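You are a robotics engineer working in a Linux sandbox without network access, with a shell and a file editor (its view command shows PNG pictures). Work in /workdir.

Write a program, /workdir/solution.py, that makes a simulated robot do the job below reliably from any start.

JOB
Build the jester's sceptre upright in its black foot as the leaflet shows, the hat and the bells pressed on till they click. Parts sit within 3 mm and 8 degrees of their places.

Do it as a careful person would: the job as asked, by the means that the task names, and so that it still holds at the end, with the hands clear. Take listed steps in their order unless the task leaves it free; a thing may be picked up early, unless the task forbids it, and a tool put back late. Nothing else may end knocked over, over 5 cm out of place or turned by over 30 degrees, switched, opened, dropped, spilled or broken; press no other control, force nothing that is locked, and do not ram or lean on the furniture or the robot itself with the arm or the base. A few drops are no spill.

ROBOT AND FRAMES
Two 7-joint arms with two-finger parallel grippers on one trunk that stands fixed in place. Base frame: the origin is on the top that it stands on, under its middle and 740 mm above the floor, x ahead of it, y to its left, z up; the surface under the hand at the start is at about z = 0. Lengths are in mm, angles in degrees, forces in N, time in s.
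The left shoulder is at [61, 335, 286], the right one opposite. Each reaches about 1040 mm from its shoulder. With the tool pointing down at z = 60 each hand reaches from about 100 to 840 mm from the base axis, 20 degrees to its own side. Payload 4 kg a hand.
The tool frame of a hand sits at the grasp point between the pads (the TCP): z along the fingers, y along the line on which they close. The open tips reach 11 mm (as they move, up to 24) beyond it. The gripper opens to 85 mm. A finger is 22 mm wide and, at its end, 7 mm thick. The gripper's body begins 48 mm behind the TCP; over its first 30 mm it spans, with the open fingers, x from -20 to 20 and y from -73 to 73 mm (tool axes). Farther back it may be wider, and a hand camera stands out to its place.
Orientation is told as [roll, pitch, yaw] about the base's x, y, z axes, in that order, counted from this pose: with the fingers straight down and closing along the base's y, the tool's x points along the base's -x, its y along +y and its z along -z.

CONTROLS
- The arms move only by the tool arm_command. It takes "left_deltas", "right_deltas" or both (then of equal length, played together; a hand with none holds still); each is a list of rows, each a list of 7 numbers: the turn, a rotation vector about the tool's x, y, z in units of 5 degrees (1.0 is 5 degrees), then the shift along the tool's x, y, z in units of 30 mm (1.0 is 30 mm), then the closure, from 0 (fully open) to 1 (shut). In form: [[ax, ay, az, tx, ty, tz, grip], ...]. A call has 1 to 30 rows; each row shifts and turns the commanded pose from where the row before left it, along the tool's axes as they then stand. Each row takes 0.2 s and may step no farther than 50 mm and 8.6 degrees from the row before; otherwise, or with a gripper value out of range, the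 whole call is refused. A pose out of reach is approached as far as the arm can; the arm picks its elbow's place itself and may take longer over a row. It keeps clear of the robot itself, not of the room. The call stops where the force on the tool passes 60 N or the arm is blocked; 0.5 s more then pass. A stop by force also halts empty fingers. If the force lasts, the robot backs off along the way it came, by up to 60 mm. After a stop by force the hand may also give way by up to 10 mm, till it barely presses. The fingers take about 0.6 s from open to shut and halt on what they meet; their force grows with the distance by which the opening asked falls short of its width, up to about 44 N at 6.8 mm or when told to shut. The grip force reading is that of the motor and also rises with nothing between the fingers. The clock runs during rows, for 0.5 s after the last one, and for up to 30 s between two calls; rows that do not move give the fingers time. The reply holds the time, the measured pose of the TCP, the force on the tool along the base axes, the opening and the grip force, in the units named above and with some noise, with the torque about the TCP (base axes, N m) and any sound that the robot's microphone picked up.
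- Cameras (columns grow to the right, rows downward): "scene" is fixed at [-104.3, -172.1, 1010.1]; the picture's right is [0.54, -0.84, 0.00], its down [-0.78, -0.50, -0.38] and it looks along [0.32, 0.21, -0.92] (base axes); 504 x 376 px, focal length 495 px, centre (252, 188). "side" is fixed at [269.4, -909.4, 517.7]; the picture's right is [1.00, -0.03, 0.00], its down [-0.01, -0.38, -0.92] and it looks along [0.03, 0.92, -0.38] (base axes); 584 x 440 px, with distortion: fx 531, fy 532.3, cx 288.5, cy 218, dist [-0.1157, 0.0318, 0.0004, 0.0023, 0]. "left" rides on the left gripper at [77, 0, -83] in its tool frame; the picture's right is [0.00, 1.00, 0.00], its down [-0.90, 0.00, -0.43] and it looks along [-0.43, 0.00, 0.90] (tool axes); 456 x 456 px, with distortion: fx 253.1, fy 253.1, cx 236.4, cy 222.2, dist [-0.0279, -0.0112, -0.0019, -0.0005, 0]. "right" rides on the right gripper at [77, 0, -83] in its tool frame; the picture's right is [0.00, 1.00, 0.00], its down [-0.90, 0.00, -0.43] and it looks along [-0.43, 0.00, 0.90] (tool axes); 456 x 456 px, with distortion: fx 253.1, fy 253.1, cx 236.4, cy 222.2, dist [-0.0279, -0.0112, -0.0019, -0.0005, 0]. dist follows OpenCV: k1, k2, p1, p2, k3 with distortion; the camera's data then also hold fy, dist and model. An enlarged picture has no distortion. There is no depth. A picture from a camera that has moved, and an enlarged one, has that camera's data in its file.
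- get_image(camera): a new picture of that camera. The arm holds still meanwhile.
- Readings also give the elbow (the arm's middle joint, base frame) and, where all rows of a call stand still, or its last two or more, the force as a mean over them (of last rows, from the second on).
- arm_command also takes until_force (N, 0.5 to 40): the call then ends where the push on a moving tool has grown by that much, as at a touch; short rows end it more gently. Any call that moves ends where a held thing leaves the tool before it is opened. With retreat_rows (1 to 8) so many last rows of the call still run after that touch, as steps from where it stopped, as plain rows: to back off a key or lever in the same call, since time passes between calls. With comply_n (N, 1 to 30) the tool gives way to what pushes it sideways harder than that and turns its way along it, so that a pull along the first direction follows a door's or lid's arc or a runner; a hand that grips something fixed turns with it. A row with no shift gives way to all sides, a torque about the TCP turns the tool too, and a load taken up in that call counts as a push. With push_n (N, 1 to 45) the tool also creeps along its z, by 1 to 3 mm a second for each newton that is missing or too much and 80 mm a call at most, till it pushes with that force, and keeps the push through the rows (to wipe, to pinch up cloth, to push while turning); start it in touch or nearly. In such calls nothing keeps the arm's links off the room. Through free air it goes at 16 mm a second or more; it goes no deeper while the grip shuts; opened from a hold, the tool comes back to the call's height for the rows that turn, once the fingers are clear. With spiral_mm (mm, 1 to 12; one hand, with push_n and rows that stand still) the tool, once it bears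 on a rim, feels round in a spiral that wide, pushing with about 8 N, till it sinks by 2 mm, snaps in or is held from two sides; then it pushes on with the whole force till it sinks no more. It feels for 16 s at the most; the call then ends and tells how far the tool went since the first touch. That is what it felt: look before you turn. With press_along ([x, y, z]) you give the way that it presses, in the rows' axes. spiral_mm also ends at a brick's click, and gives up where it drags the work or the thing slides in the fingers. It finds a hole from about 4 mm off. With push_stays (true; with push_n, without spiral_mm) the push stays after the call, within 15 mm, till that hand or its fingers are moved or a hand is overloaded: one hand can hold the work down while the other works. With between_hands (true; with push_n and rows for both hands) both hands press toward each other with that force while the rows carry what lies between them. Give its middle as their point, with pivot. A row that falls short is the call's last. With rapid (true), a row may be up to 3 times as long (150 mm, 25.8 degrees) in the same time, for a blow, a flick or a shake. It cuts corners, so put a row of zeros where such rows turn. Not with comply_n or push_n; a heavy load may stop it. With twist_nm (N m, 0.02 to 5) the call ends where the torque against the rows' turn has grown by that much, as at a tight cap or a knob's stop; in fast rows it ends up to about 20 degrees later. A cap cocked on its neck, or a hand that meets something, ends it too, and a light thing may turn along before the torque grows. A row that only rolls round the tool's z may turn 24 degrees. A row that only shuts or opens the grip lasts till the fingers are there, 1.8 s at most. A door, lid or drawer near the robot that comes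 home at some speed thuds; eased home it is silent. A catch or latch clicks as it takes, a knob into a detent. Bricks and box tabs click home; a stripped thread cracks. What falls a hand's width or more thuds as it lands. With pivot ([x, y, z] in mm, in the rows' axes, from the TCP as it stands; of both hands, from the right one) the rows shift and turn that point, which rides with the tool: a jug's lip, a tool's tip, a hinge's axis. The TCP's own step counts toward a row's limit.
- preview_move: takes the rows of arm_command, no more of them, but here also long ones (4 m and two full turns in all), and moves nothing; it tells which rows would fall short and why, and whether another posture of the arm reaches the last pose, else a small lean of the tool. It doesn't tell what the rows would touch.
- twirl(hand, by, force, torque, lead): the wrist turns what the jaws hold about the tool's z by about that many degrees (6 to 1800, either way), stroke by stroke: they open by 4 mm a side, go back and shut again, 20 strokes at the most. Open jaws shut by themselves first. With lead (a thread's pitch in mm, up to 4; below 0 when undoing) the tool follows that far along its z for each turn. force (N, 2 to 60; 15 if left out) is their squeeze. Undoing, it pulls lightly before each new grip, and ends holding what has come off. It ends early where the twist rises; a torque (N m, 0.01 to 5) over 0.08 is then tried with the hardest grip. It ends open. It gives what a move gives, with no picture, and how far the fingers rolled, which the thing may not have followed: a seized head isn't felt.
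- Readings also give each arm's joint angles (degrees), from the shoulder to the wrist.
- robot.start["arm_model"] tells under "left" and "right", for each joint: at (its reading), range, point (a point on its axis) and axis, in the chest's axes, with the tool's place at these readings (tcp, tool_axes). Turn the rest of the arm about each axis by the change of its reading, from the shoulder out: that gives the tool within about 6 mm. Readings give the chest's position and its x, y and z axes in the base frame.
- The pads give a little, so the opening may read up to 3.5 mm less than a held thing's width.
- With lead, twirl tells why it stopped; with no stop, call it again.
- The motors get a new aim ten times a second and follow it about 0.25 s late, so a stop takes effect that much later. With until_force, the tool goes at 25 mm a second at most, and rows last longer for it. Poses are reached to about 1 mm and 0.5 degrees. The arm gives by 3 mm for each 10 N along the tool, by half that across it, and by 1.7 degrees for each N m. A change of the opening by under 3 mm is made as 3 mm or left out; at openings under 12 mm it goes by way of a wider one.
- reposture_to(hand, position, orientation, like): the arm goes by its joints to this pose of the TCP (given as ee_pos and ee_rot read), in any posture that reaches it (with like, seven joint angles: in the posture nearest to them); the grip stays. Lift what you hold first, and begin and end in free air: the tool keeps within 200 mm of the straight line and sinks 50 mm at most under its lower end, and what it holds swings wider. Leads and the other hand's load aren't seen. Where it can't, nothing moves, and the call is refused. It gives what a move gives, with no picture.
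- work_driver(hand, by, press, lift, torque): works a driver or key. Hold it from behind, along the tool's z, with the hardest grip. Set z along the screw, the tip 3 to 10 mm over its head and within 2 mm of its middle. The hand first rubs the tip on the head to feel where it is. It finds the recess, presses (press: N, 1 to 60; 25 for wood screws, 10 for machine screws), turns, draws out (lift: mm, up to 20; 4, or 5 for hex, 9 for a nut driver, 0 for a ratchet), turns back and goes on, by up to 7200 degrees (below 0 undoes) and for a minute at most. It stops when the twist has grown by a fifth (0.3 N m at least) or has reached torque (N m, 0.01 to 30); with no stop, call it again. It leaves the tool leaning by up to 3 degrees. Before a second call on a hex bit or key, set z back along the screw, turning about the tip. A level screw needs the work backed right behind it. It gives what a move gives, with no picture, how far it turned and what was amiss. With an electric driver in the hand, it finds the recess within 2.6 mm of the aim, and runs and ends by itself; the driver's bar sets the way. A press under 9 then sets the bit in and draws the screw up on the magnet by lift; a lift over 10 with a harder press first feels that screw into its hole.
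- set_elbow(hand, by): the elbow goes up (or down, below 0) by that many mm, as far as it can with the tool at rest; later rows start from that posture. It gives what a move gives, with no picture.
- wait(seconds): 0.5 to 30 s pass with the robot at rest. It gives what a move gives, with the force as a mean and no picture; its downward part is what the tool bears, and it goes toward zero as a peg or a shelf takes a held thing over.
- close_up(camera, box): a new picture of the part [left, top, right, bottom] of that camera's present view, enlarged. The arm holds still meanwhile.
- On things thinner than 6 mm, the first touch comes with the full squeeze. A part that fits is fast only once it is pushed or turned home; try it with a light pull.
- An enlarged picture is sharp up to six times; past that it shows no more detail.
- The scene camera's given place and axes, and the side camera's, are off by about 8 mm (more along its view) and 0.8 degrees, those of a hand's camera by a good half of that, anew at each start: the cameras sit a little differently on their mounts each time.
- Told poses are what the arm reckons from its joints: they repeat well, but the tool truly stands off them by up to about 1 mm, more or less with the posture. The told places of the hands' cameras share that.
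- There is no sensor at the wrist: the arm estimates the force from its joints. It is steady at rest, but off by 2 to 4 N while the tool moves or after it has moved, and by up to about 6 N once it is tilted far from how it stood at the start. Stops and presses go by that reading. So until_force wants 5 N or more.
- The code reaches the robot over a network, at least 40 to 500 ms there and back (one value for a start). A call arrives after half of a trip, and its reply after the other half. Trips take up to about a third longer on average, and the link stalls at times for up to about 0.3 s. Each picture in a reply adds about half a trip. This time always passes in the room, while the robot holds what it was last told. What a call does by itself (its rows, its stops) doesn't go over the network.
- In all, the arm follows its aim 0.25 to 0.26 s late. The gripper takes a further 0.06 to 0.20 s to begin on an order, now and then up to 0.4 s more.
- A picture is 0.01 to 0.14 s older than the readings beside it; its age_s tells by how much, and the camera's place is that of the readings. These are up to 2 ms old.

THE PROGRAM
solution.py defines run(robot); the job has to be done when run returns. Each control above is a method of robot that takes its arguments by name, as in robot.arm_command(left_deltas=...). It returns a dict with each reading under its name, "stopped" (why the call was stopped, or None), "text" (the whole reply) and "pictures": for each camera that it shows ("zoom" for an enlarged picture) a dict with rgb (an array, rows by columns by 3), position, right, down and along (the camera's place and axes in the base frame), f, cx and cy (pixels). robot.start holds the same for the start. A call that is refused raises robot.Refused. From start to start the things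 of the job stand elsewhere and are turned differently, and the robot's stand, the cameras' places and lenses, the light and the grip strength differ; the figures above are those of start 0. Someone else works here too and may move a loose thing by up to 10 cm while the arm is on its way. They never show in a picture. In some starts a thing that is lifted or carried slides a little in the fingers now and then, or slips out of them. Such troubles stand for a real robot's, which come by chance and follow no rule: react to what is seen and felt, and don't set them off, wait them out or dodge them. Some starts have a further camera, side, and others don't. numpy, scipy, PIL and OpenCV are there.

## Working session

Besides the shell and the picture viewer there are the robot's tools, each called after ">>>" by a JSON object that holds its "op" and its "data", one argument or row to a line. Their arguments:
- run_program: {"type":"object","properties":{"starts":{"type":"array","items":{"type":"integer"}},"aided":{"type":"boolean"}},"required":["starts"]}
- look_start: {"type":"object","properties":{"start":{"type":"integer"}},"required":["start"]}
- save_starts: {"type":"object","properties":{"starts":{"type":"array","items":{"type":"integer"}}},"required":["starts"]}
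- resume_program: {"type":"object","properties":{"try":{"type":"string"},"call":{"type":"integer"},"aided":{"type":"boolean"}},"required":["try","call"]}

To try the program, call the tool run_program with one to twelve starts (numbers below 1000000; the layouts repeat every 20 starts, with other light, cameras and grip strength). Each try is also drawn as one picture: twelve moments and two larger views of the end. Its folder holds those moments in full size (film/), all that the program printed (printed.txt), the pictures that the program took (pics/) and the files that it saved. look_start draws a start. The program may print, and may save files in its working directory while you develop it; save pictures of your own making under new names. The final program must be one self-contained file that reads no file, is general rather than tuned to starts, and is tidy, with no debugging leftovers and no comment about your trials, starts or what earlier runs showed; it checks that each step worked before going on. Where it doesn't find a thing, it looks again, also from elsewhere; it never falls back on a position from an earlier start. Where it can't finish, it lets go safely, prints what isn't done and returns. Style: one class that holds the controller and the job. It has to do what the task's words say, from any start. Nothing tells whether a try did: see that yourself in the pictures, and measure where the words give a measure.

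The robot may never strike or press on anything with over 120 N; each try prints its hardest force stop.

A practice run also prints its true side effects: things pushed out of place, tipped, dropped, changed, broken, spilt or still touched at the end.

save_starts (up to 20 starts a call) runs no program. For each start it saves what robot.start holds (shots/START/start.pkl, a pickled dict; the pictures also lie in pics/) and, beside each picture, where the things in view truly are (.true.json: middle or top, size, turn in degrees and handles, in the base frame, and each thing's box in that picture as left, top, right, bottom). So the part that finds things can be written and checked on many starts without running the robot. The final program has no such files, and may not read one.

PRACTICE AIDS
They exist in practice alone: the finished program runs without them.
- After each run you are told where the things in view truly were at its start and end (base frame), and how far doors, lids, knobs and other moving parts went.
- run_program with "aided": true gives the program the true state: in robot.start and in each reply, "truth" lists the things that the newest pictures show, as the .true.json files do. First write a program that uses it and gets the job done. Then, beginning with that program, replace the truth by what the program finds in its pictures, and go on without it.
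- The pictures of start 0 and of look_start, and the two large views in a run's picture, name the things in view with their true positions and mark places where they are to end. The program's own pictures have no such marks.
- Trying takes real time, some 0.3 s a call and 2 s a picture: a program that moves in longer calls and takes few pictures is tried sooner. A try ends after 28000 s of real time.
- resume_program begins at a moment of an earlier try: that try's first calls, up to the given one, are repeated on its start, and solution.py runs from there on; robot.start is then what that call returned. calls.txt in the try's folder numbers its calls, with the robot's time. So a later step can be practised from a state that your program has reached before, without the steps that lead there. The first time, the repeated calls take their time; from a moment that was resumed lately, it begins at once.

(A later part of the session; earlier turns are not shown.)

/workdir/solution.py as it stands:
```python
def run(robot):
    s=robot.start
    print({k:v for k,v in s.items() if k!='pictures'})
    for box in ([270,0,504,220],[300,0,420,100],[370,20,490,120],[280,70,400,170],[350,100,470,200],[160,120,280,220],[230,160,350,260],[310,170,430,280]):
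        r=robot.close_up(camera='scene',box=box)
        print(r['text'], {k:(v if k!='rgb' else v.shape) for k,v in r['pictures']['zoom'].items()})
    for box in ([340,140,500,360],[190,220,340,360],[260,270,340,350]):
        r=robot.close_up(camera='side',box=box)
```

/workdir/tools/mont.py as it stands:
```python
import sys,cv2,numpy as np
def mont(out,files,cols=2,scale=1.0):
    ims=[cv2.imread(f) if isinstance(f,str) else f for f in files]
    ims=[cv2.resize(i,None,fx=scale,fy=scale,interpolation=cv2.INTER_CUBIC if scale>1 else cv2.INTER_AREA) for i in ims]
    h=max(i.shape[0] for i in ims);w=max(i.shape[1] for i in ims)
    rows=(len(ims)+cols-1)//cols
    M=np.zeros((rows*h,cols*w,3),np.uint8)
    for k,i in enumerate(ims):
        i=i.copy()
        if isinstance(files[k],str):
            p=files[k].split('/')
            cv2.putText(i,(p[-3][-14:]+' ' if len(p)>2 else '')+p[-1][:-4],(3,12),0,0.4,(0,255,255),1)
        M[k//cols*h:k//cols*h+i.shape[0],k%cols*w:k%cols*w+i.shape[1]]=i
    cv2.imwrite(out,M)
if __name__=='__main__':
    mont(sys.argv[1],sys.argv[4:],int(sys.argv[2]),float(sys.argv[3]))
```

View /workdir/tmp/a.png

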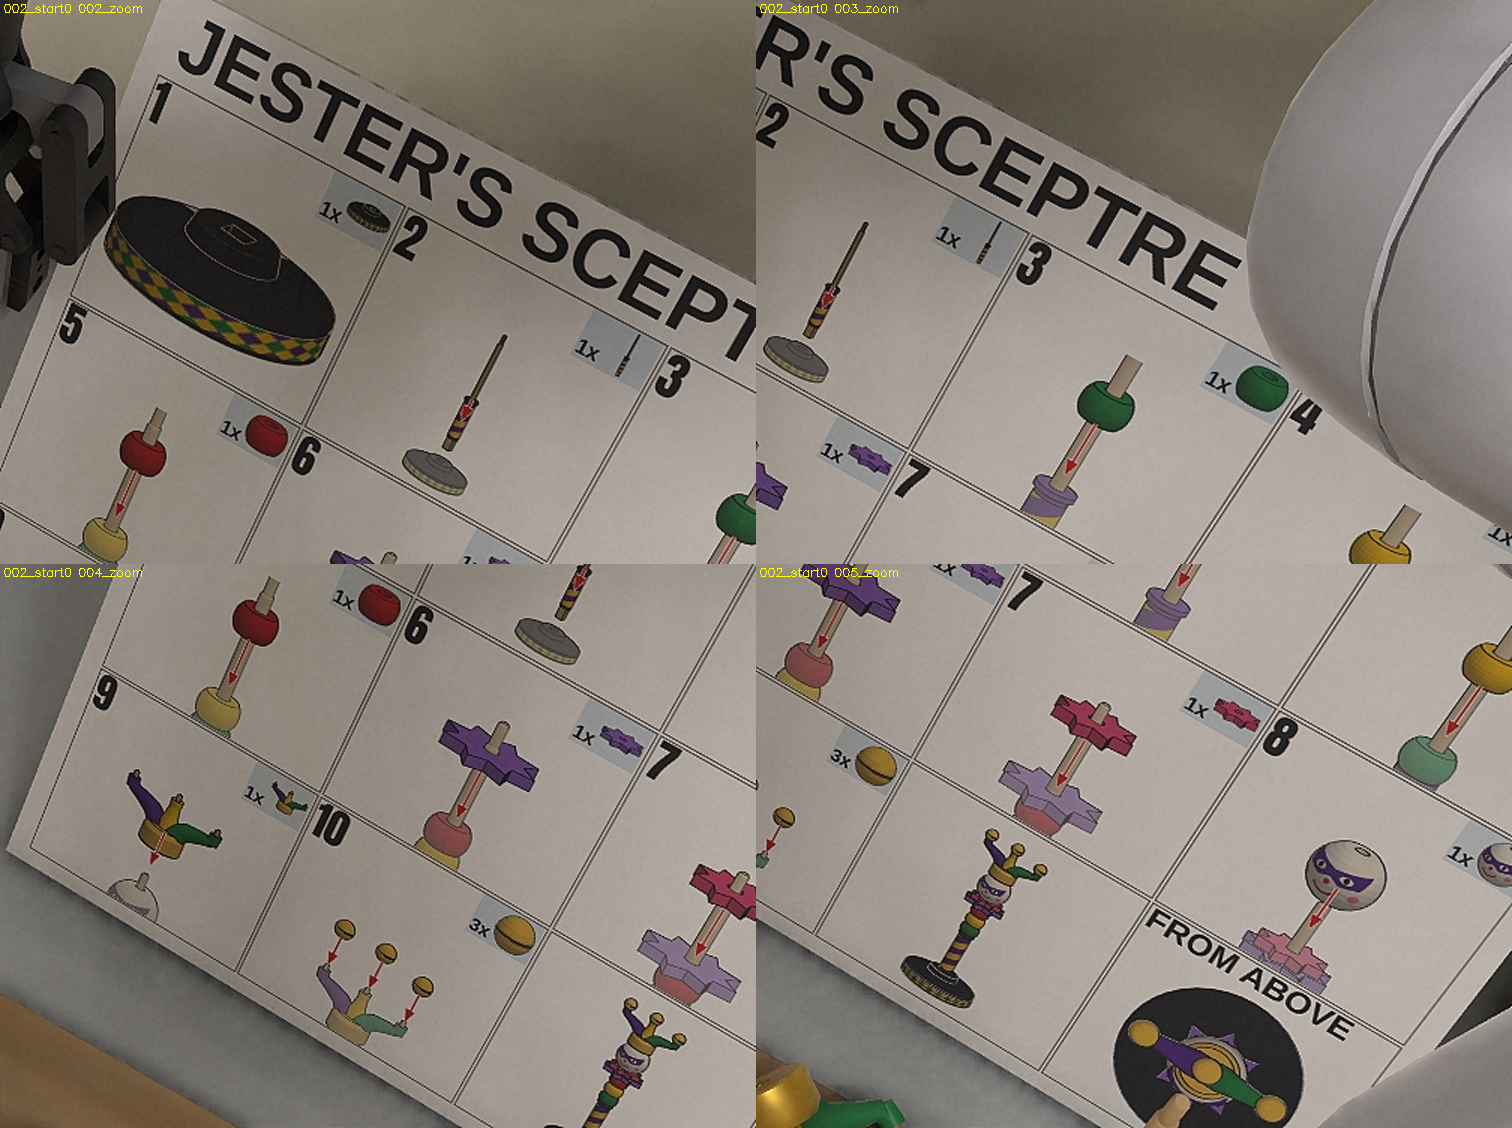

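View /workdir/tmp/b.png

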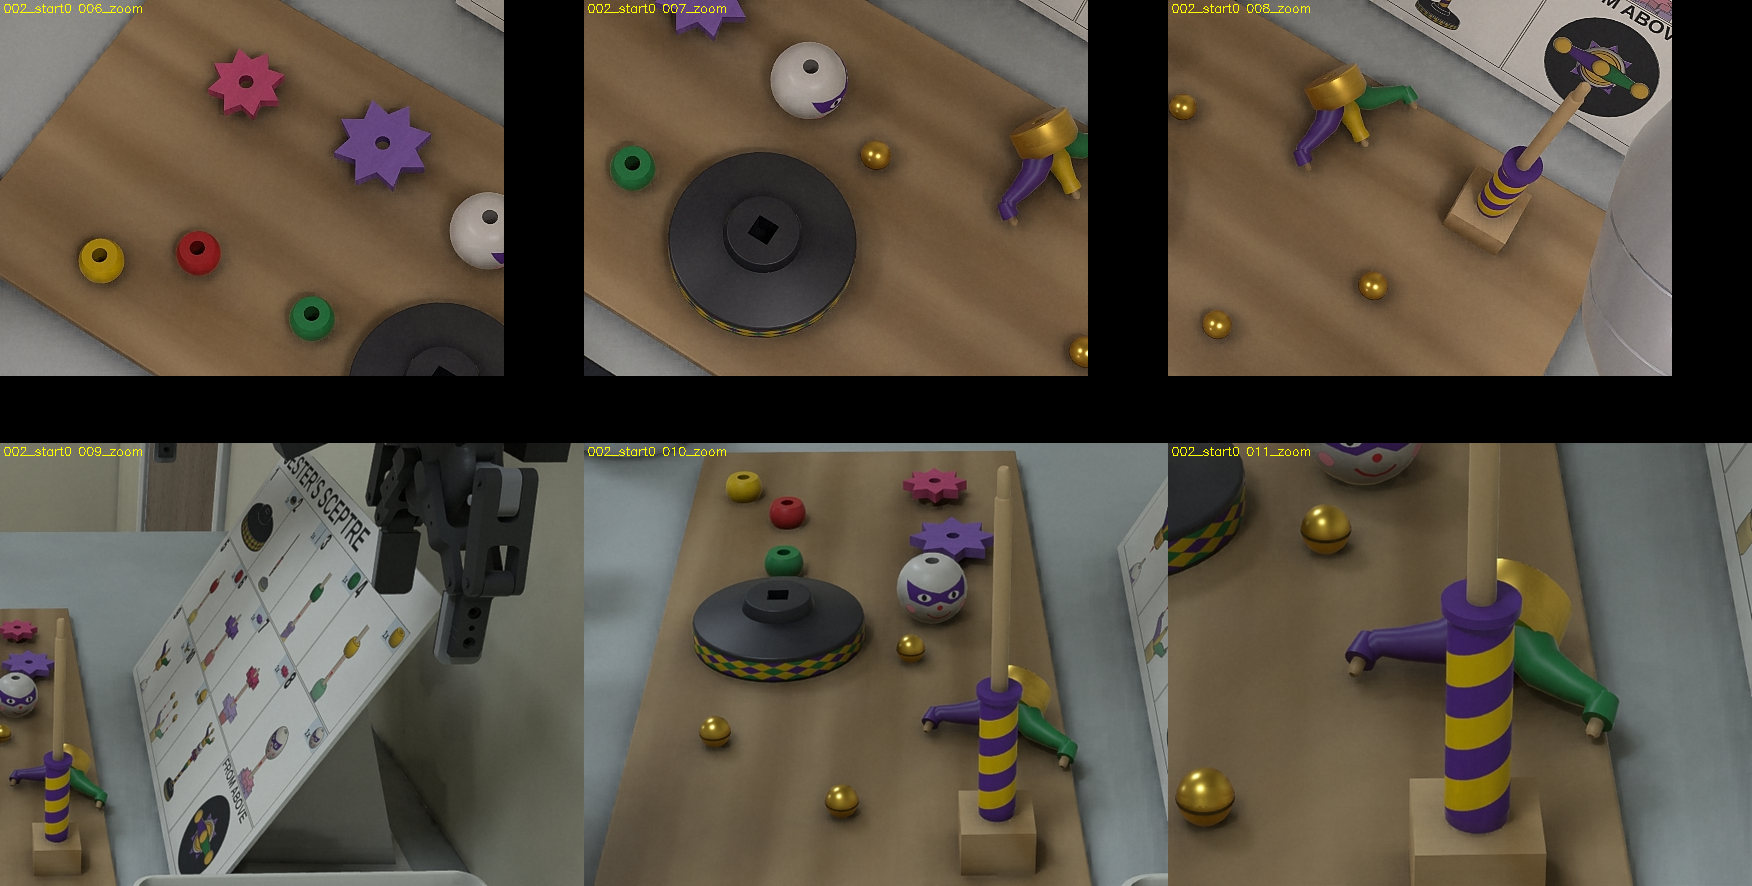

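```bash
cd /workdir; python3 - <<'E'
import json,pickle,glob
for s in range(20):
    T={}
    st=pickle.load(open(f'shots/{s}/start.pkl','rb'))
    seen=set();L=[]
    for f in glob.glob(f'shots/{s}/pics/*.true.json'):
        for t in json.load(open(f))['things']:
            k=(t['name'],tuple(t.get('centre',t.get('top',[]))))
            if k not in seen: seen.add(k);L.append(t)
    print('==',s,list(st['pictures']),st['left_ee_pos'],st['left_ee_rot'],st['right_ee_pos'],st['right_ee_rot'],st['pictures']['scene']['position'],st['chest position'])
    print('   '+'; '.join(f"{t['name'].replace('sceptre ','').replace('jester ','')} {[int(x) for x in t.get('centre',[])]} y{t.get('yaw')}"+(f" t{t.get('tilt')}" if t.get('tilt') else '') for t in sorted(L,key=lambda t:t['name'])))
E
python3 tools/mont.py tmp/a.png 4 0.9 shots/{0,1,2,3,4,5,6,7,8,9,10,11}/pics/000_scene.png; python3 tools/mont.py tmp/b.png 4 0.9 shots/{12,13,14,15,16,17,18,19}/pics/000_scene.png
```

```text
== 0 ['scene', 'right', 'left', 'side'] [439.9, 134.0, 256.3] [0.0, 0.0, 0.0] [502.3, -400.3, 299.5] [0.0, -0.1, 0.1] [-104.3 -172.1 1010.1] [0.1, -0.0, 285.7]
   gold bell [241, -200, 19] y63.0; gold bell [278, -46, 19] y77.0; gold bell [170, -134, 19] y135.0; green bead [196, 65, 19] y165.0; iron foot [198, -20, 26] y-90.0; hat [329, -134, 23] y-26.0 t113; head [292, 8, 30] y12.0; large lilac ruff [308, 90, 23] y-90.0; red bead [194, 142, 19] y164.0; leaflet [510, -103, 133] y-92.0; work board [243, -20, 18] y-90.0; shirt basket [473, -505, 45] y90.0; small pink ruff [298, 180, 23] y-90.0; striped stick [318, -235, 117] y-90.0; teal painting t-shirt [470, -514, 36] yNone; yellow bead [160, 186, 19] y-79.0
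== 1 ['scene', 'right', 'left', 'side'] [543.8, 25.6, 306.0] [0.0, -0.1, 0.2] [496.9, -421.7, 255.7] [-0.1, -0.1, 0.1] [ 85.  -16.  969.9] [-0.1, -0.0, 285.9]
   folded teal t-shirt [313, -605, 31] y-89.0; folded teal t-shirt [323, -601, 10] y-91.0; gold bell [331, -207, 19] y-13.0; gold bell [430, -152, 19] y110.0; gold bell [342, -253, 19] y-60.0; green bead [260, 15, 19] y-145.0; hat [388, -185, 36] y-90.0; head [421, -58, 30] y-143.0; large lilac ruff [408, 40, 23] y-90.0; red bead [341, 67, 19] y-90.0; leaflet [623, -76, 133] y-92.0; shirt basket [573, -555, 45] y90.0; small pink ruff [398, 130, 23] y-90.0; striped stick [418, -285, 117] y-90.0; teal painting t-shirt [570, -564, 36] yNone; yellow bead [298, 128, 19] y81.0
== 2 ['scene', 'right', 'left', 'side'] [437.8, 139.8, 261.8] [0.0, -0.1, -0.1] [482.6, -382.6, 253.5] [0.0, -0.2, 0.0] [ 65.1 152.1 929.6] [-0.0, -0.0, 285.7]
   gold bell [346, -118, 19] y-133.0; gold bell [271, -203, 19] y160.0; gold bell [360, -216, 19] y24.0; green bead [332, 165, 19] y49.0; iron foot [298, -20, 26] y-90.0; hat [388, -135, 36] y-90.0; head [422, -31, 30] y175.0; large lilac ruff [408, 90, 23] y-90.0; red bead [277, 177, 19] y-67.0; leaflet [610, -49, 133] y-86.0; work board [343, -20, 18] y-90.0; shirt basket [573, -505, 45] y90.0; small pink ruff [398, 180, 23] y-90.0; striped stick [418, -235, 117] y-90.0; teal painting t-shirt [570, -514, 36] yNone; yellow bead [284, 84, 19] y-127.0
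== 3 ['scene', 'right', 'left', 'side'] [437.2, 142.2, 345.5] [0.0, 0.0, 0.0] [425.8, -173.5, 259.5] [0.0, 0.0, 0.0] [  84.4 -114.6  954.3] [-0.1, 0.1, 285.7]
   gold bell [377, -74, 19] y124.0; gold bell [417, -140, 19] y-165.0; gold bell [340, -180, 19] y97.0; green bead [340, 113, 19] y179.0; iron foot [298, 30, 26] y-90.0; hat [258, -170, 23] y172.0 t113; head [402, -9, 30] y-30.0; large lilac ruff [408, 140, 23] y-90.0; red bead [341, 167, 19] y-90.0; leaflet [606, -14, 133] y-86.0; work board [343, 30, 18] y-90.0; shirt basket [573, -455, 45] y90.0; small pink ruff [398, 230, 23] y-90.0; striped stick [418, -185, 117] y-90.0; teal painting t-shirt [570, -464, 36] yNone; yellow bead [262, 138, 19] y-103.0
== 4 ['scene', 'right', 'left', 'side'] [452.2, 83.6, 318.9] [0.0, -0.1, -0.1] [499.4, -319.8, 277.0] [0.0, 0.0, 0.0] [-70.5 -66.7 989.5] [0.1, -0.0, 285.9]
   gold bell [227, -136, 19] y-54.0; gold bell [198, -175, 19] y-90.0; gold bell [177, -140, 19] y24.0; green bead [177, 105, 19] y-168.0; iron foot [198, -20, 26] y-90.0; hat [313, -158, 23] y-41.0 t113; head [308, -20, 30] y-90.0; large lilac ruff [308, 90, 23] y-90.0; red bead [241, 117, 19] y-90.0; leaflet [520, -63, 133] y-89.0; work board [243, -20, 18] y-90.0; shirt basket [473, -505, 45] y90.0; small pink ruff [298, 180, 23] y-90.0; striped stick [318, -235, 117] y-90.0; teal painting t-shirt [470, -514, 36] yNone; yellow bead [163, 184, 19] y144.0
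== 5 ['scene', 'right', 'left', 'side'] [543.7, 4.6, 288.6] [-0.1, -0.1, 0.0] [505.7, -363.3, 310.9] [0.1, 0.0, 0.1] [ 63.1  -2.9 937.4] [0.1, -0.0, 285.9]
   gold bell [269, -226, 19] y-112.0; gold bell [429, -199, 19] y8.0; gold bell [267, -29, 19] y-162.0; green bead [356, -322, 19] y20.0; iron foot [298, -120, 26] y-90.0; hat [388, -235, 36] y-90.0; head [431, -127, 30] y59.0; large lilac ruff [408, -10, 23] y-90.0; red bead [309, 34, 19] y115.0; leaflet [609, -167, 133] y-87.0; work board [343, -120, 18] y-90.0; shirt basket [573, -605, 45] y90.0; small pink ruff [398, 80, 23] y-90.0; striped stick [418, -335, 117] y-90.0; teal painting t-shirt [570, -614, 36] yNone; yellow bead [269, 84, 19] y-46.0
== 6 ['scene', 'right', 'left', 'side'] [435.8, 146.4, 279.5] [0.0, 0.0, 0.0] [420.3, -186.7, 356.0] [0.1, -0.2, -0.1] [ 221.8 -110.4  966.8] [-0.1, 0.0, 286.0]
   gold bell [219, -109, 19] y38.0; gold bell [293, -139, 19] y178.0; gold bell [209, -149, 19] y95.0; green bead [203, 123, 19] y22.0; iron foot [248, 30, 26] y-90.0; hat [338, -85, 36] y-90.0; head [348, 3, 30] y88.0; large lilac ruff [358, 140, 23] y-90.0; red bead [265, -58, 19] y166.0; leaflet [549, -6, 133] y-87.0; work board [293, 30, 18] y-90.0; shirt basket [523, -455, 45] y90.0; small pink ruff [348, 230, 23] y-90.0; striped stick [368, -185, 117] y-90.0; teal painting t-shirt [520, -464, 36] yNone; yellow bead [224, 176, 19] y-176.0
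== 7 ['scene', 'right', 'left', 'side'] [366.2, 84.9, 354.6] [0.0, 0.0, 0.0] [494.5, -325.4, 287.7] [0.0, -0.1, 0.0] [ 264.    34.7 1021.4] [0.2, -0.0, 285.9]
   gold bell [203, -169, 19] y88.0; gold bell [238, -156, 19] y70.0; gold bell [157, -121, 19] y-148.0; green bead [199, 99, 19] y-100.0; iron foot [198, -20, 26] y-90.0; hat [326, -147, 23] y-11.0 t113; head [308, -20, 30] y-90.0; large lilac ruff [308, 90, 23] y-90.0; red bead [250, 77, 19] y104.0; leaflet [512, -68, 133] y-91.0; work board [243, -20, 18] y-90.0; shirt basket [473, -505, 45] y90.0; small pink ruff [298, 180, 23] y-90.0; striped stick [318, -235, 117] y-90.0; teal painting t-shirt [470, -514, 36] yNone; yellow bead [193, 167, 19] y135.0
== 8 ['scene', 'right', 'left', 'side'] [424.8, 175.6, 320.6] [0.0, 0.0, 0.1] [429.1, -165.4, 312.6] [0.0, 0.0, 0.0] [-47.6  78.1 918.8] [0.1, -0.1, 285.9]
   gold bell [296, -138, 19] y-21.0; gold bell [280, -177, 19] y-9.0; gold bell [208, -126, 19] y-178.0; green bead [223, 156, 19] y31.0; iron foot [248, 30, 26] y-90.0; hat [338, -85, 36] y-90.0; head [358, 30, 30] y-90.0; large lilac ruff [358, 140, 23] y-90.0; red bead [291, 167, 19] y-90.0; leaflet [559, 61, 133] y-94.0; work board [293, 30, 18] y-90.0; shirt basket [523, -455, 45] y90.0; small pink ruff [348, 230, 23] y-90.0; striped stick [368, -185, 117] y-90.0; teal painting t-shirt [520, -464, 36] yNone; yellow bead [302, 109, 19] y80.0
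== 9 ['scene', 'right', 'left', 'side'] [459.6, -16.1, 363.0] [0.0, 0.0, 0.0] [400.4, -368.2, 342.0] [0.0, 0.0, -0.1] [108.6  -8.4 937.5] [0.0, -0.0, 286.0]
   folded teal t-shirt [313, -605, 31] y-89.0; gold bell [365, -144, 19] y-9.0; gold bell [337, -218, 19] y-18.0; gold bell [298, -275, 19] y-90.0; green bead [351, 12, 19] y173.0; iron foot [298, -70, 26] y-90.0; hat [415, -220, 23] y-16.0 t113; head [394, -45, 30] y-166.0; large lilac ruff [408, 40, 23] y-90.0; red bead [271, -234, 19] y-155.0; leaflet [621, -63, 133] y-86.0; work board [343, -70, 18] y-90.0; small pink ruff [398, 130, 23] y-90.0; striped stick [418, -285, 117] y-90.0; teal painting t-shirt [570, -564, 36] yNone; yellow bead [294, -172, 19] y-177.0
== 10 ['scene', 'right', 'left', 'side'] [453.6, -74.8, 362.4] [0.0, 0.0, 0.0] [442.6, -594.0, 303.8] [0.0, 0.0, 0.1] [ -66.5 -152.2 1036.9] [0.0, -0.1, 285.8]
   folded teal t-shirt [213, -655, 31] y-89.0; folded teal t-shirt [223, -651, 10] y-91.0; gold bell [227, -44, 19] y-56.0; gold bell [247, -318, 19] y70.0; gold bell [198, -325, 19] y-90.0; green bead [188, -15, 19] y-90.0; hat [324, -227, 23] y-121.0 t113; head [174, -231, 30] y39.0; large lilac ruff [308, -10, 23] y-90.0; red bead [303, -69, 19] y3.0; leaflet [522, -192, 133] y-87.0; shirt basket [473, -605, 45] y90.0; small pink ruff [298, 80, 23] y-90.0; striped stick [318, -335, 117] y-90.0; teal painting t-shirt [470, -614, 36] yNone; yellow bead [210, 47, 19] y-90.0
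== 11 ['scene', 'right', 'left', 'side'] [452.2, 83.0, 269.8] [0.0, 0.0, 0.1] [528.1, -367.7, 285.2] [0.0, -0.1, 0.1] [  45.3  -75.3 1005.9] [0.0, -0.0, 285.8]
   gold bell [281, -215, 19] y-118.0; gold bell [221, -210, 19] y-59.0; gold bell [262, -149, 19] y-28.0; green bead [259, 117, 19] y14.0; iron foot [248, -70, 26] y-90.0; hat [338, -185, 36] y-90.0; head [359, -38, 30] y52.0; large lilac ruff [358, 40, 23] y-90.0; red bead [291, 67, 19] y-90.0; leaflet [566, -158, 133] y-87.0; work board [293, -70, 18] y-90.0; shirt basket [523, -555, 45] y90.0; small pink ruff [348, 130, 23] y-90.0; striped stick [368, -285, 117] y-90.0; teal painting t-shirt [520, -564, 36] yNone; yellow bead [210, 83, 19] y-88.0
== 12 ['scene', 'right', 'left', 'side'] [368.6, 71.6, 350.7] [0.1, 0.1, -0.1] [350.7, -297.1, 347.5] [0.0, -0.1, 0.0] [ -44.7 -166.6  965. ] [0.1, -0.0, 285.8]
   gold bell [163, -132, 19] y-76.0; gold bell [198, -106, 19] y114.0; gold bell [155, -200, 19] y47.0; green bead [154, 88, 19] y-117.0; iron foot [198, -20, 26] y-90.0; hat [275, -203, 23] y81.0 t113; head [308, -20, 30] y-90.0; large lilac ruff [308, 90, 23] y-90.0; red bead [176, 170, 19] y54.0; leaflet [519, 12, 133] y-94.0; work board [243, -20, 18] y-90.0; shirt basket [473, -505, 45] y90.0; small pink ruff [298, 180, 23] y-90.0; striped stick [318, -235, 117] y-90.0; teal painting t-shirt [470, -514, 36] yNone; yellow bead [224, 68, 19] y154.0
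== 13 ['scene', 'right', 'left', 'side'] [459.2, 5.2, 361.9] [0.0, 0.1, 0.0] [401.5, -366.4, 295.6] [0.0, -0.1, 0.1] [ 368.1  -59.5 1003.8] [0.1, -0.0, 285.7]
   folded teal t-shirt [313, -605, 31] y-89.0; folded teal t-shirt [323, -601, 10] y-91.0; gold bell [330, -276, 19] y89.0; gold bell [279, -171, 19] y-61.0; gold bell [273, -278, 19] y57.0; green bead [281, 54, 19] y-126.0; hat [350, -187, 23] y-108.0 t113; head [432, -40, 30] y101.0; large lilac ruff [408, 40, 23] y-90.0; red bead [341, 67, 19] y-90.0; leaflet [606, -17, 133] y-95.0; shirt basket [573, -555, 45] y90.0; small pink ruff [398, 130, 23] y-90.0; striped stick [418, -285, 117] y-90.0; teal painting t-shirt [570, -564, 36] yNone; yellow bead [321, 111, 19] y155.0
== 14 ['scene', 'right', 'left', 'side'] [460.0, 7.6, 362.0] [0.1, 0.0, 0.0] [415.9, -464.5, 310.9] [0.0, 0.1, 0.0] [ -18.9 -257.8  973. ] [-0.2, -0.0, 285.9]
   folded teal t-shirt [213, -655, 31] y-89.0; folded teal t-shirt [223, -651, 10] y-91.0; gold bell [239, -43, 19] y-126.0; gold bell [247, -233, 19] y172.0; gold bell [188, -252, 19] y-32.0; green bead [169, -11, 19] y28.0; hat [310, -239, 23] y-63.0 t113; head [323, -115, 30] y30.0; large lilac ruff [308, -10, 23] y-90.0; red bead [241, 17, 19] y-90.0; leaflet [514, -97, 133] y-90.0; shirt basket [473, -605, 45] y90.0; small pink ruff [298, 80, 23] y-90.0; striped stick [318, -335, 117] y-90.0; teal painting t-shirt [470, -614, 36] yNone; yellow bead [207, 72, 19] y60.0
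== 15 ['scene', 'right', 'left', 'side'] [456.2, -58.2, 363.1] [-0.1, -0.1, 0.0] [473.8, -456.4, 353.2] [0.0, 0.0, 0.0] [114.9 -59.6 994.5] [-0.1, 0.2, 285.9]
   gold bell [255, -299, 19] y57.0; gold bell [340, -264, 19] y-77.0; gold bell [305, -303, 19] y26.0; green bead [381, -71, 19] y-8.0; iron foot [298, -120, 26] y-90.0; hat [427, -213, 23] y34.0 t113; head [408, -120, 30] y-90.0; large lilac ruff [408, -10, 23] y-90.0; red bead [341, 17, 19] y-90.0; leaflet [617, -122, 133] y-86.0; work board [343, -120, 18] y-90.0; shirt basket [573, -605, 45] y90.0; small pink ruff [398, 80, 23] y-90.0; striped stick [418, -335, 117] y-90.0; teal painting t-shirt [570, -614, 36] yNone; yellow bead [315, 71, 19] y-36.0
== 16 ['scene', 'right', 'left', 'side'] [455.7, 61.0, 362.9] [-0.1, -0.1, 0.1] [420.5, -344.7, 286.4] [0.0, -0.1, 0.0] [  56.  -116.3  944. ] [-0.1, 0.0, 285.8]
   folded teal t-shirt [313, -605, 31] y-89.0; folded teal t-shirt [323, -601, 10] y-91.0; gold bell [286, -218, 19] y25.0; gold bell [344, -205, 19] y-115.0; gold bell [253, -277, 19] y17.0; green bead [263, 37, 19] y-55.0; hat [381, -157, 23] y-86.0 t113; head [408, -70, 30] y-90.0; large lilac ruff [408, 40, 23] y-90.0; red bead [344, 39, 19] y-55.0; leaflet [632, -109, 133] y-90.0; shirt basket [573, -555, 45] y90.0; small pink ruff [398, 130, 23] y-90.0; striped stick [418, -285, 117] y-90.0; teal painting t-shirt [570, -564, 36] yNone; yellow bead [275, 127, 19] y14.0
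== 17 ['scene', 'right', 'left', 'side'] [431.3, 158.3, 265.8] [0.1, 0.0, 0.0] [437.3, -142.0, 290.2] [0.0, 0.0, 0.0] [ 50.9 -12.2 937.5] [0.1, -0.0, 285.8]
   gold bell [279, 189, 19] y127.0; gold bell [378, -220, 19] y103.0; gold bell [341, -104, 19] y62.0; green bead [391, 10, 19] y85.0; iron foot [298, -20, 26] y-90.0; hat [419, -142, 23] y-7.0 t113; head [421, -54, 30] y31.0; large lilac ruff [408, 90, 23] y-90.0; red bead [341, 117, 19] y-90.0; leaflet [606, -69, 133] y-93.0; work board [343, -20, 18] y-90.0; small pink ruff [398, 180, 23] y-90.0; striped stick [418, -235, 117] y-90.0; yellow bead [288, 150, 19] y-90.0
== 18 ['scene', 'right', 'left', 'side'] [543.5, -14.2, 286.2] [0.0, 0.0, 0.0] [406.1, -477.8, 305.7] [0.0, 0.0, 0.0] [ 136.5 -127.4  956.1] [0.1, 0.1, 285.8]
   folded teal t-shirt [313, -705, 31] y-89.0; gold bell [433, -283, 19] y74.0; gold bell [377, -115, 19] y-41.0; gold bell [259, -371, 19] y-171.0; green bead [338, -292, 19] y-66.0; hat [334, -378, 23] y112.0 t113; head [272, -270, 30] y-81.0; large lilac ruff [408, -60, 23] y-90.0; red bead [263, 5, 19] y24.0; leaflet [621, -233, 133] y-89.0; work board [343, -170, 18] y-90.0; shirt basket [573, -655, 45] y90.0; small pink ruff [398, 30, 23] y-90.0; striped stick [418, -385, 117] y-90.0; teal painting t-shirt [570, -664, 36] yNone; yellow bead [312, 19, 19] y125.0
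== 19 ['scene', 'right', 'left', 'side'] [460.0, -3.4, 360.6] [0.0, -0.1, 0.0] [409.0, -358.2, 312.0] [0.0, -0.1, 0.0] [109.8 -51.4 945. ] [0.1, 0.1, 285.9]
   gold bell [353, -40, 19] y143.0; gold bell [253, -197, 19] y-142.0; gold bell [352, -330, 19] y117.0; green bead [268, 66, 19] y-162.0; iron foot [298, -120, 26] y-90.0; hat [409, -261, 23] y-10.0 t113; head [396, -131, 30] y-2.0; large lilac ruff [408, -10, 23] y-90.0; red bead [341, 17, 19] y-90.0; leaflet [629, -101, 133] y-90.0; work board [343, -120, 18] y-90.0; shirt basket [573, -605, 45] y90.0; small pink ruff [398, 80, 23] y-90.0; striped stick [418, -335, 117] y-90.0; teal painting t-shirt [570, -614, 36] yNone; yellow bead [403, -193, 19] y-112.0
```

View /workdir/tmp/a.png

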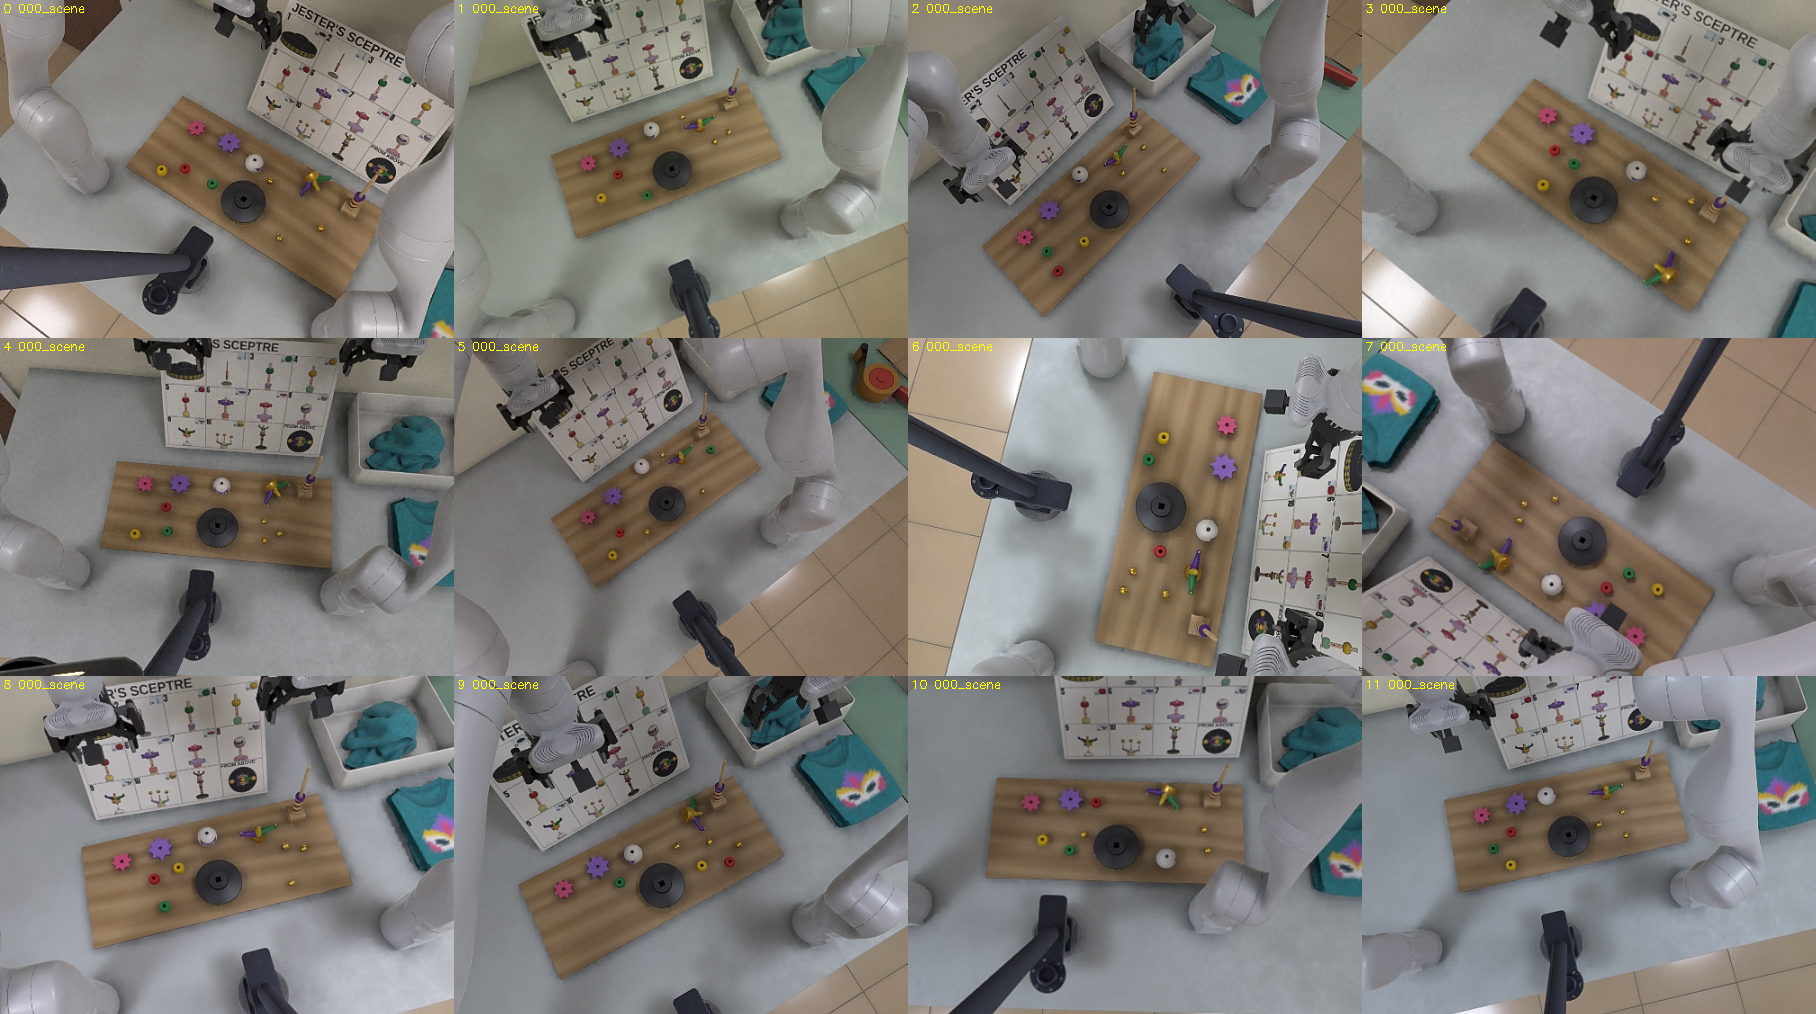

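>>> {"op": "look_start", "data": {
  "start": 6
}}

```text
time_s: 0.0
left_ee_pos: [435.8, 146.4, 279.5]
left_ee_rot: [0.0, 0.0, 0.0]
left_wrist_force: [0.0, 0.0, 0.0]
left_moment: [0.0, 0.0, 0.0]
left_finger_gap: 85.1
left_gripper_force: 0.1
left_joint angles: [0.9, 20.1, -34.7, 91.1, 11.8, 72.5, 142.5]
left_elbow: [202.1, 334.1, 681.9]
right_ee_pos: [420.3, -186.7, 356.0]
right_ee_rot: [0.1, -0.2, -0.1]
right_wrist_force: [0.0, 0.0, 0.0]
right_moment: [0.0, 0.0, 0.0]
right_finger_gap: 85.1
right_gripper_force: 0.0
right_joint angles: [-21.3, 18.3, -59.1, 84.7, 15.7, 85.6, 142.2]
right_elbow: [175.1, -383.9, 687.0]
chest position: [-0.1, 0.0, 286.0]
chest axes: [[1.0, 0.0, 0.0], [0.0, 1.0, 0.0], [0.0, 0.0, 1.0]]
pictures: runs/003_start6/pics/000_scene.png, runs/003_start6/pics/000_right.png, runs/003_start6/pics/000_left.png, runs/003_start6/pics/000_side.png
```

View /workdir/runs/002_start0/film.png

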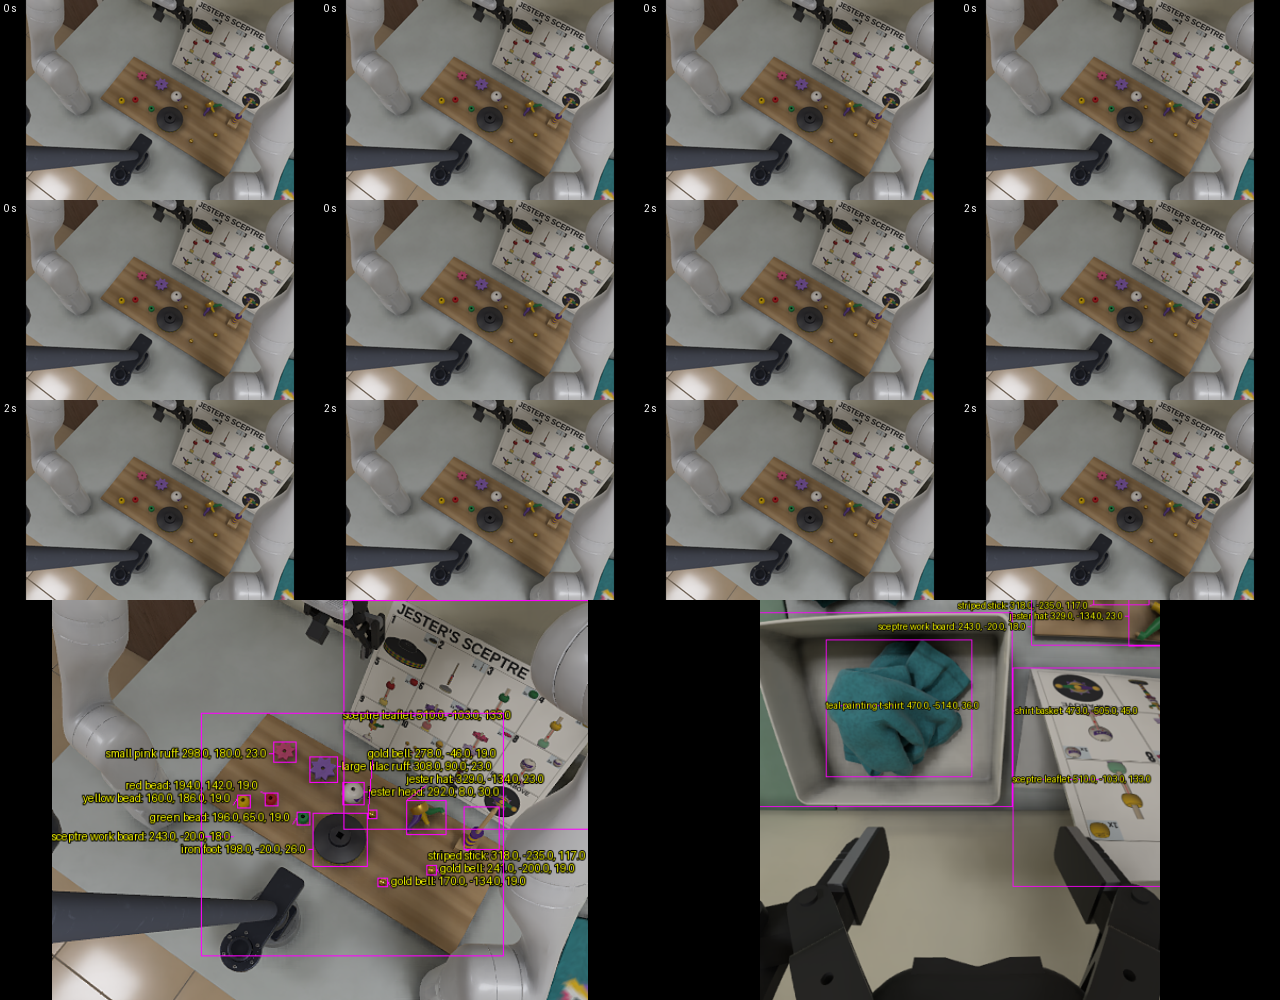

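```bash
cd /workdir; python3 tools/mont.py tmp/a.png 4 0.8 shots/{1,2,3,4,5,6,7,8,9,10,13,18}/pics/000_side.png
```

```text
(no output)
```

View /workdir/tmp/a.png

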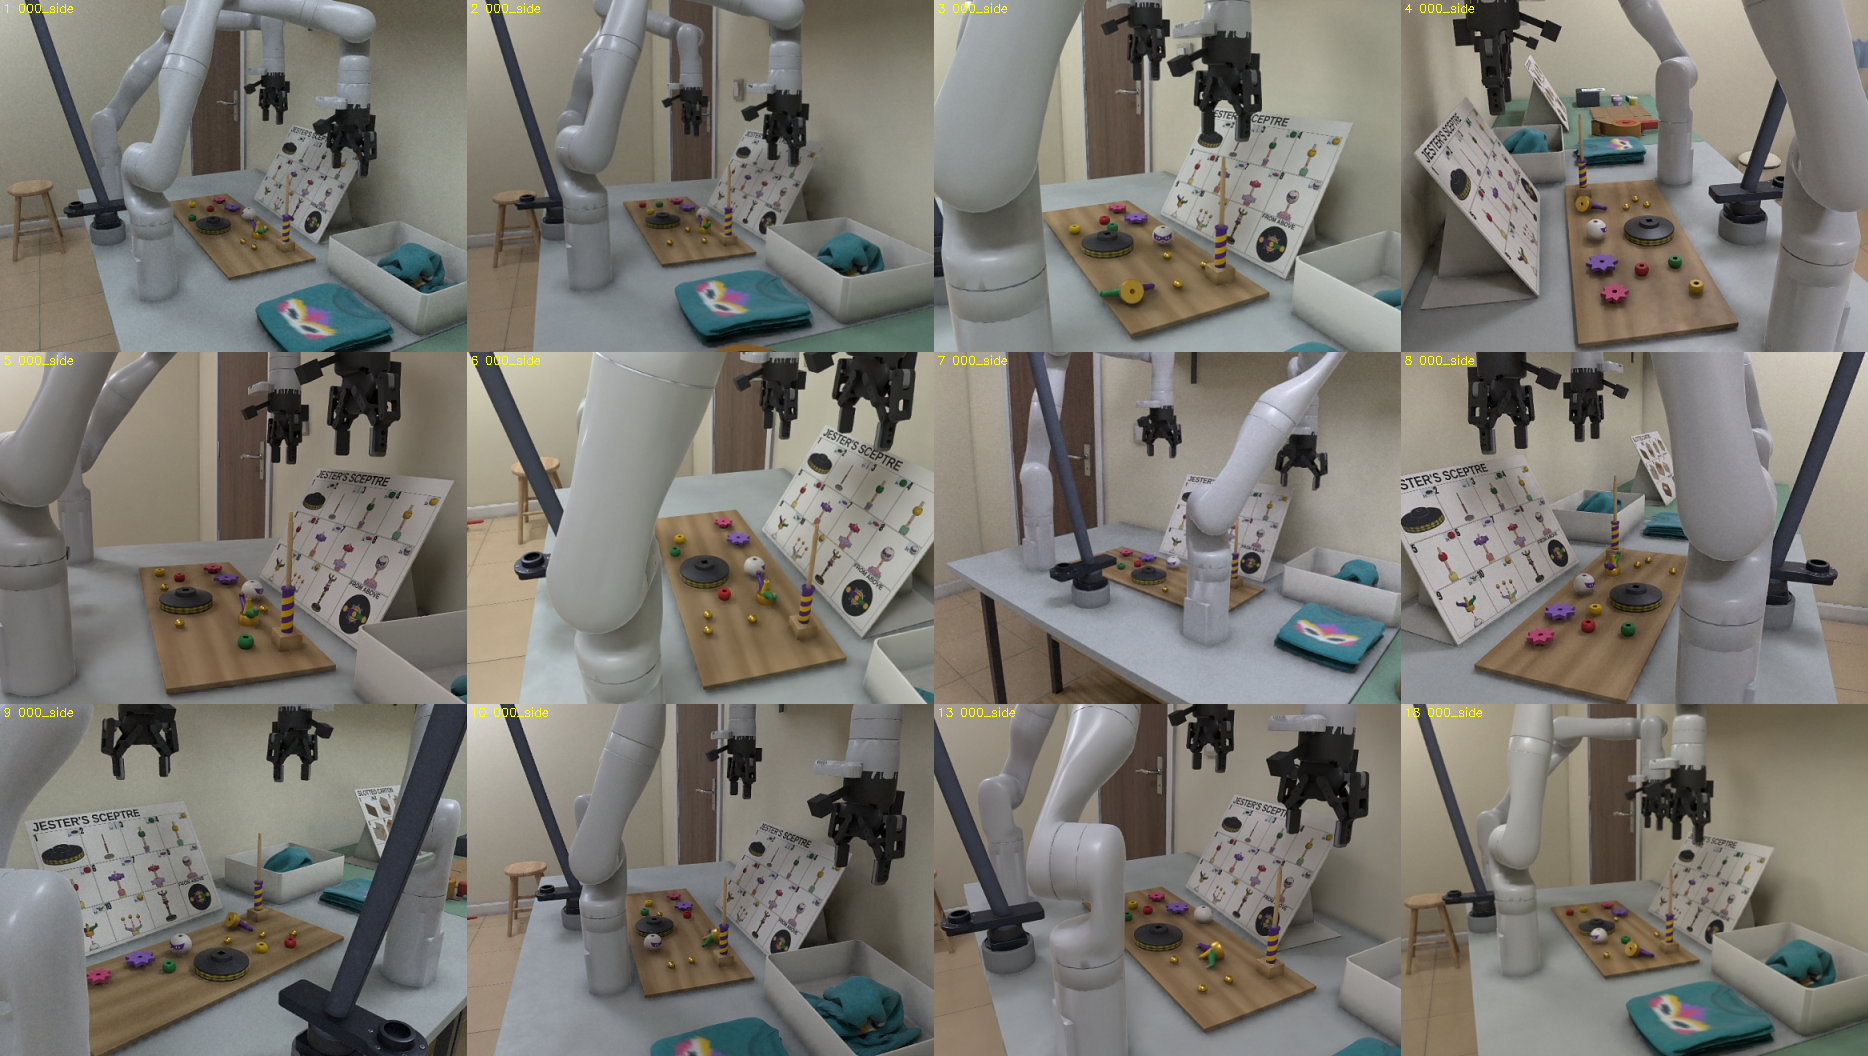

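```bash
cd /workdir; cat > tools/base.py <<'E'
import numpy as np, cv2, pickle, time
from scipy.spatial.transform import Rotation as Rot
DOWN=np.diag([-1.,1,-1])
def ori(r=0,p=0,y=0): return Rot.from_euler('xyz',[r,p,y],degrees=True).as_matrix()@DOWN
class B:
    def __init__(s,robot):
        s.r=robot; s.last=robot.start; s.grip={h:float(np.clip(1-robot.start[h+'_finger_gap']/85,0,1)) for h in('left','right')}
    def pose(s,h):
        return np.array(s.last[h+'_ee_pos']),ori(*s.last[h+'_ee_rot'])
    def show(s,h,tag=''):
        l=s.last
        print(tag,'t',l['time_s'],l[h+'_ee_pos'],l[h+'_ee_rot'],'F',l[h+'_wrist_force'],'M',l[h+'_moment'],'gap',l[h+'_finger_gap'],l[h+'_gripper_force'],'q',l[h+'_joint angles'],l['stopped'],list(l.get('pictures',{})),[x for x in l['text'].split('\n') if not x.startswith(('left_','right_','chest','time_s'))])
    def cmd(s,h,rows,**k):
        s.last=s.r.arm_command(**{h+'_deltas':[[float(x) for x in r] for r in rows]},**k); return s.last
    def move(s,h,p,R=None,step=30,turn=8,show=True,**k):
        p0,R0=s.pose(h); p=np.array(p,float)
        if R is None:R=R0
        rv=Rot.from_matrix(R0.T@R).as_rotvec()
        n=int(max(1,np.ceil(np.linalg.norm(p-p0)/step),np.ceil(np.degrees(np.linalg.norm(rv))/turn)))
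        rows=[]
        for i in range(n):
            Ri=R0@Rot.from_rotvec(rv*i/n).as_matrix()
            rows.append([*(np.degrees(rv)/n/5),*(Ri.T@(p-p0)/n/30),s.grip[h]])
        for i in range(0,n,30):
            s.cmd(h,rows[i:i+30],**k)
            if s.last['stopped']:break
        if show:s.show(h,f'move {p.round(1)}')
    def jaw(s,h,gap):
        s.grip[h]=float(np.clip(1-gap/85,0,1)); s.cmd(h,[[0]*6+[s.grip[h]]]*2); s.show(h,f'jaw {gap}')
    def proj(s,c,P):
        d=np.array(P)-c['position'];z=d@c['along']
        return np.array([c['cx']+c['f']*(d@c['right'])/z,c['cy']+c['f']*(d@c['down'])/z]),z
    def cam(s,h):
        p,R=s.pose(h)
        return dict(position=p+R@[77,0,-83],right=R@[0,1,0],down=R@[-.9026,0,-.4304],along=R@[-.4304,0,.9026],f=253,cx=230,cy=226)
    def zoom(s,h,P,size):
        c=s.cam(h) if h in s.grip else s.r.start['pictures'][h]
        u,z=s.proj(c,P);w=size/2*c['f']/z
        try: return s.r.close_up(camera=h,box=[int(u[0]-w),int(u[1]-w),int(u[0]+w),int(u[1]+w)])['pictures']['zoom']
        except s.r.Refused as e: print('refused',e)
    def aim(s,h,P,dist,az,el,**k):
        """camera looks at P from dist, looking toward azimuth az, down by el"""
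        R=ori(0,-(90-25.5-el),az)
        a=R@[-.4304,0,.9026]
        s.move(h,np.array(P)-a*dist-R@[77,0,-83],R,**k)
E
cat tools/base.py - > solution.py <<'E'
def run(robot):
    b=B(robot); t=time.time()
    h='left'
    b.move(h,[380,60,330])
    print(time.time()-t)
    print(b.last['text'])
    b.move(h,[380,60,330])
    b.move(h,[380.3,60,330])
    b.move(h,[380.3,60,330])
    b.move(h,[300,250,330])
    h='right'
    b.move(h,[400,-300,350])
    b.aim(h,[440,-230,45],330,0,55)
    r=robot.get_image(camera=h);print(r['text'],r.keys())
    for P in ([440,-255,40],[440,-150,45],[440,-50,45],[440,50,45],[500,-255,120],[500,-150,120]):
        b.zoom(h,P,110)
    print(time.time()-t)
    b.move(h,[300,-100,300],ori(0,0,0))
    b.aim(h,[329,-134,23],220,0,90)
    robot.get_image(camera=h)
    b.zoom(h,[329,-134,23],110)
    b.aim(h,[300,130,23],260,0,90)
    robot.get_image(camera=h)
    b.zoom(h,[300,135,23],160)
    for g in (60,40,26,17,10,0,85):
        b.jaw(h,g)
        robot.get_image(camera=h)
    print(robot.preview_move(right_deltas=[[0,0,30,0,0,0,0]]))
    print(robot.preview_move(right_deltas=[[0,0,-30,0,0,0,0]]))
    print(robot.preview_move(right_deltas=[[0,0,0,0,20,0,0]]))
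    print(time.time()-t)
E
```

```text
(no output)
```

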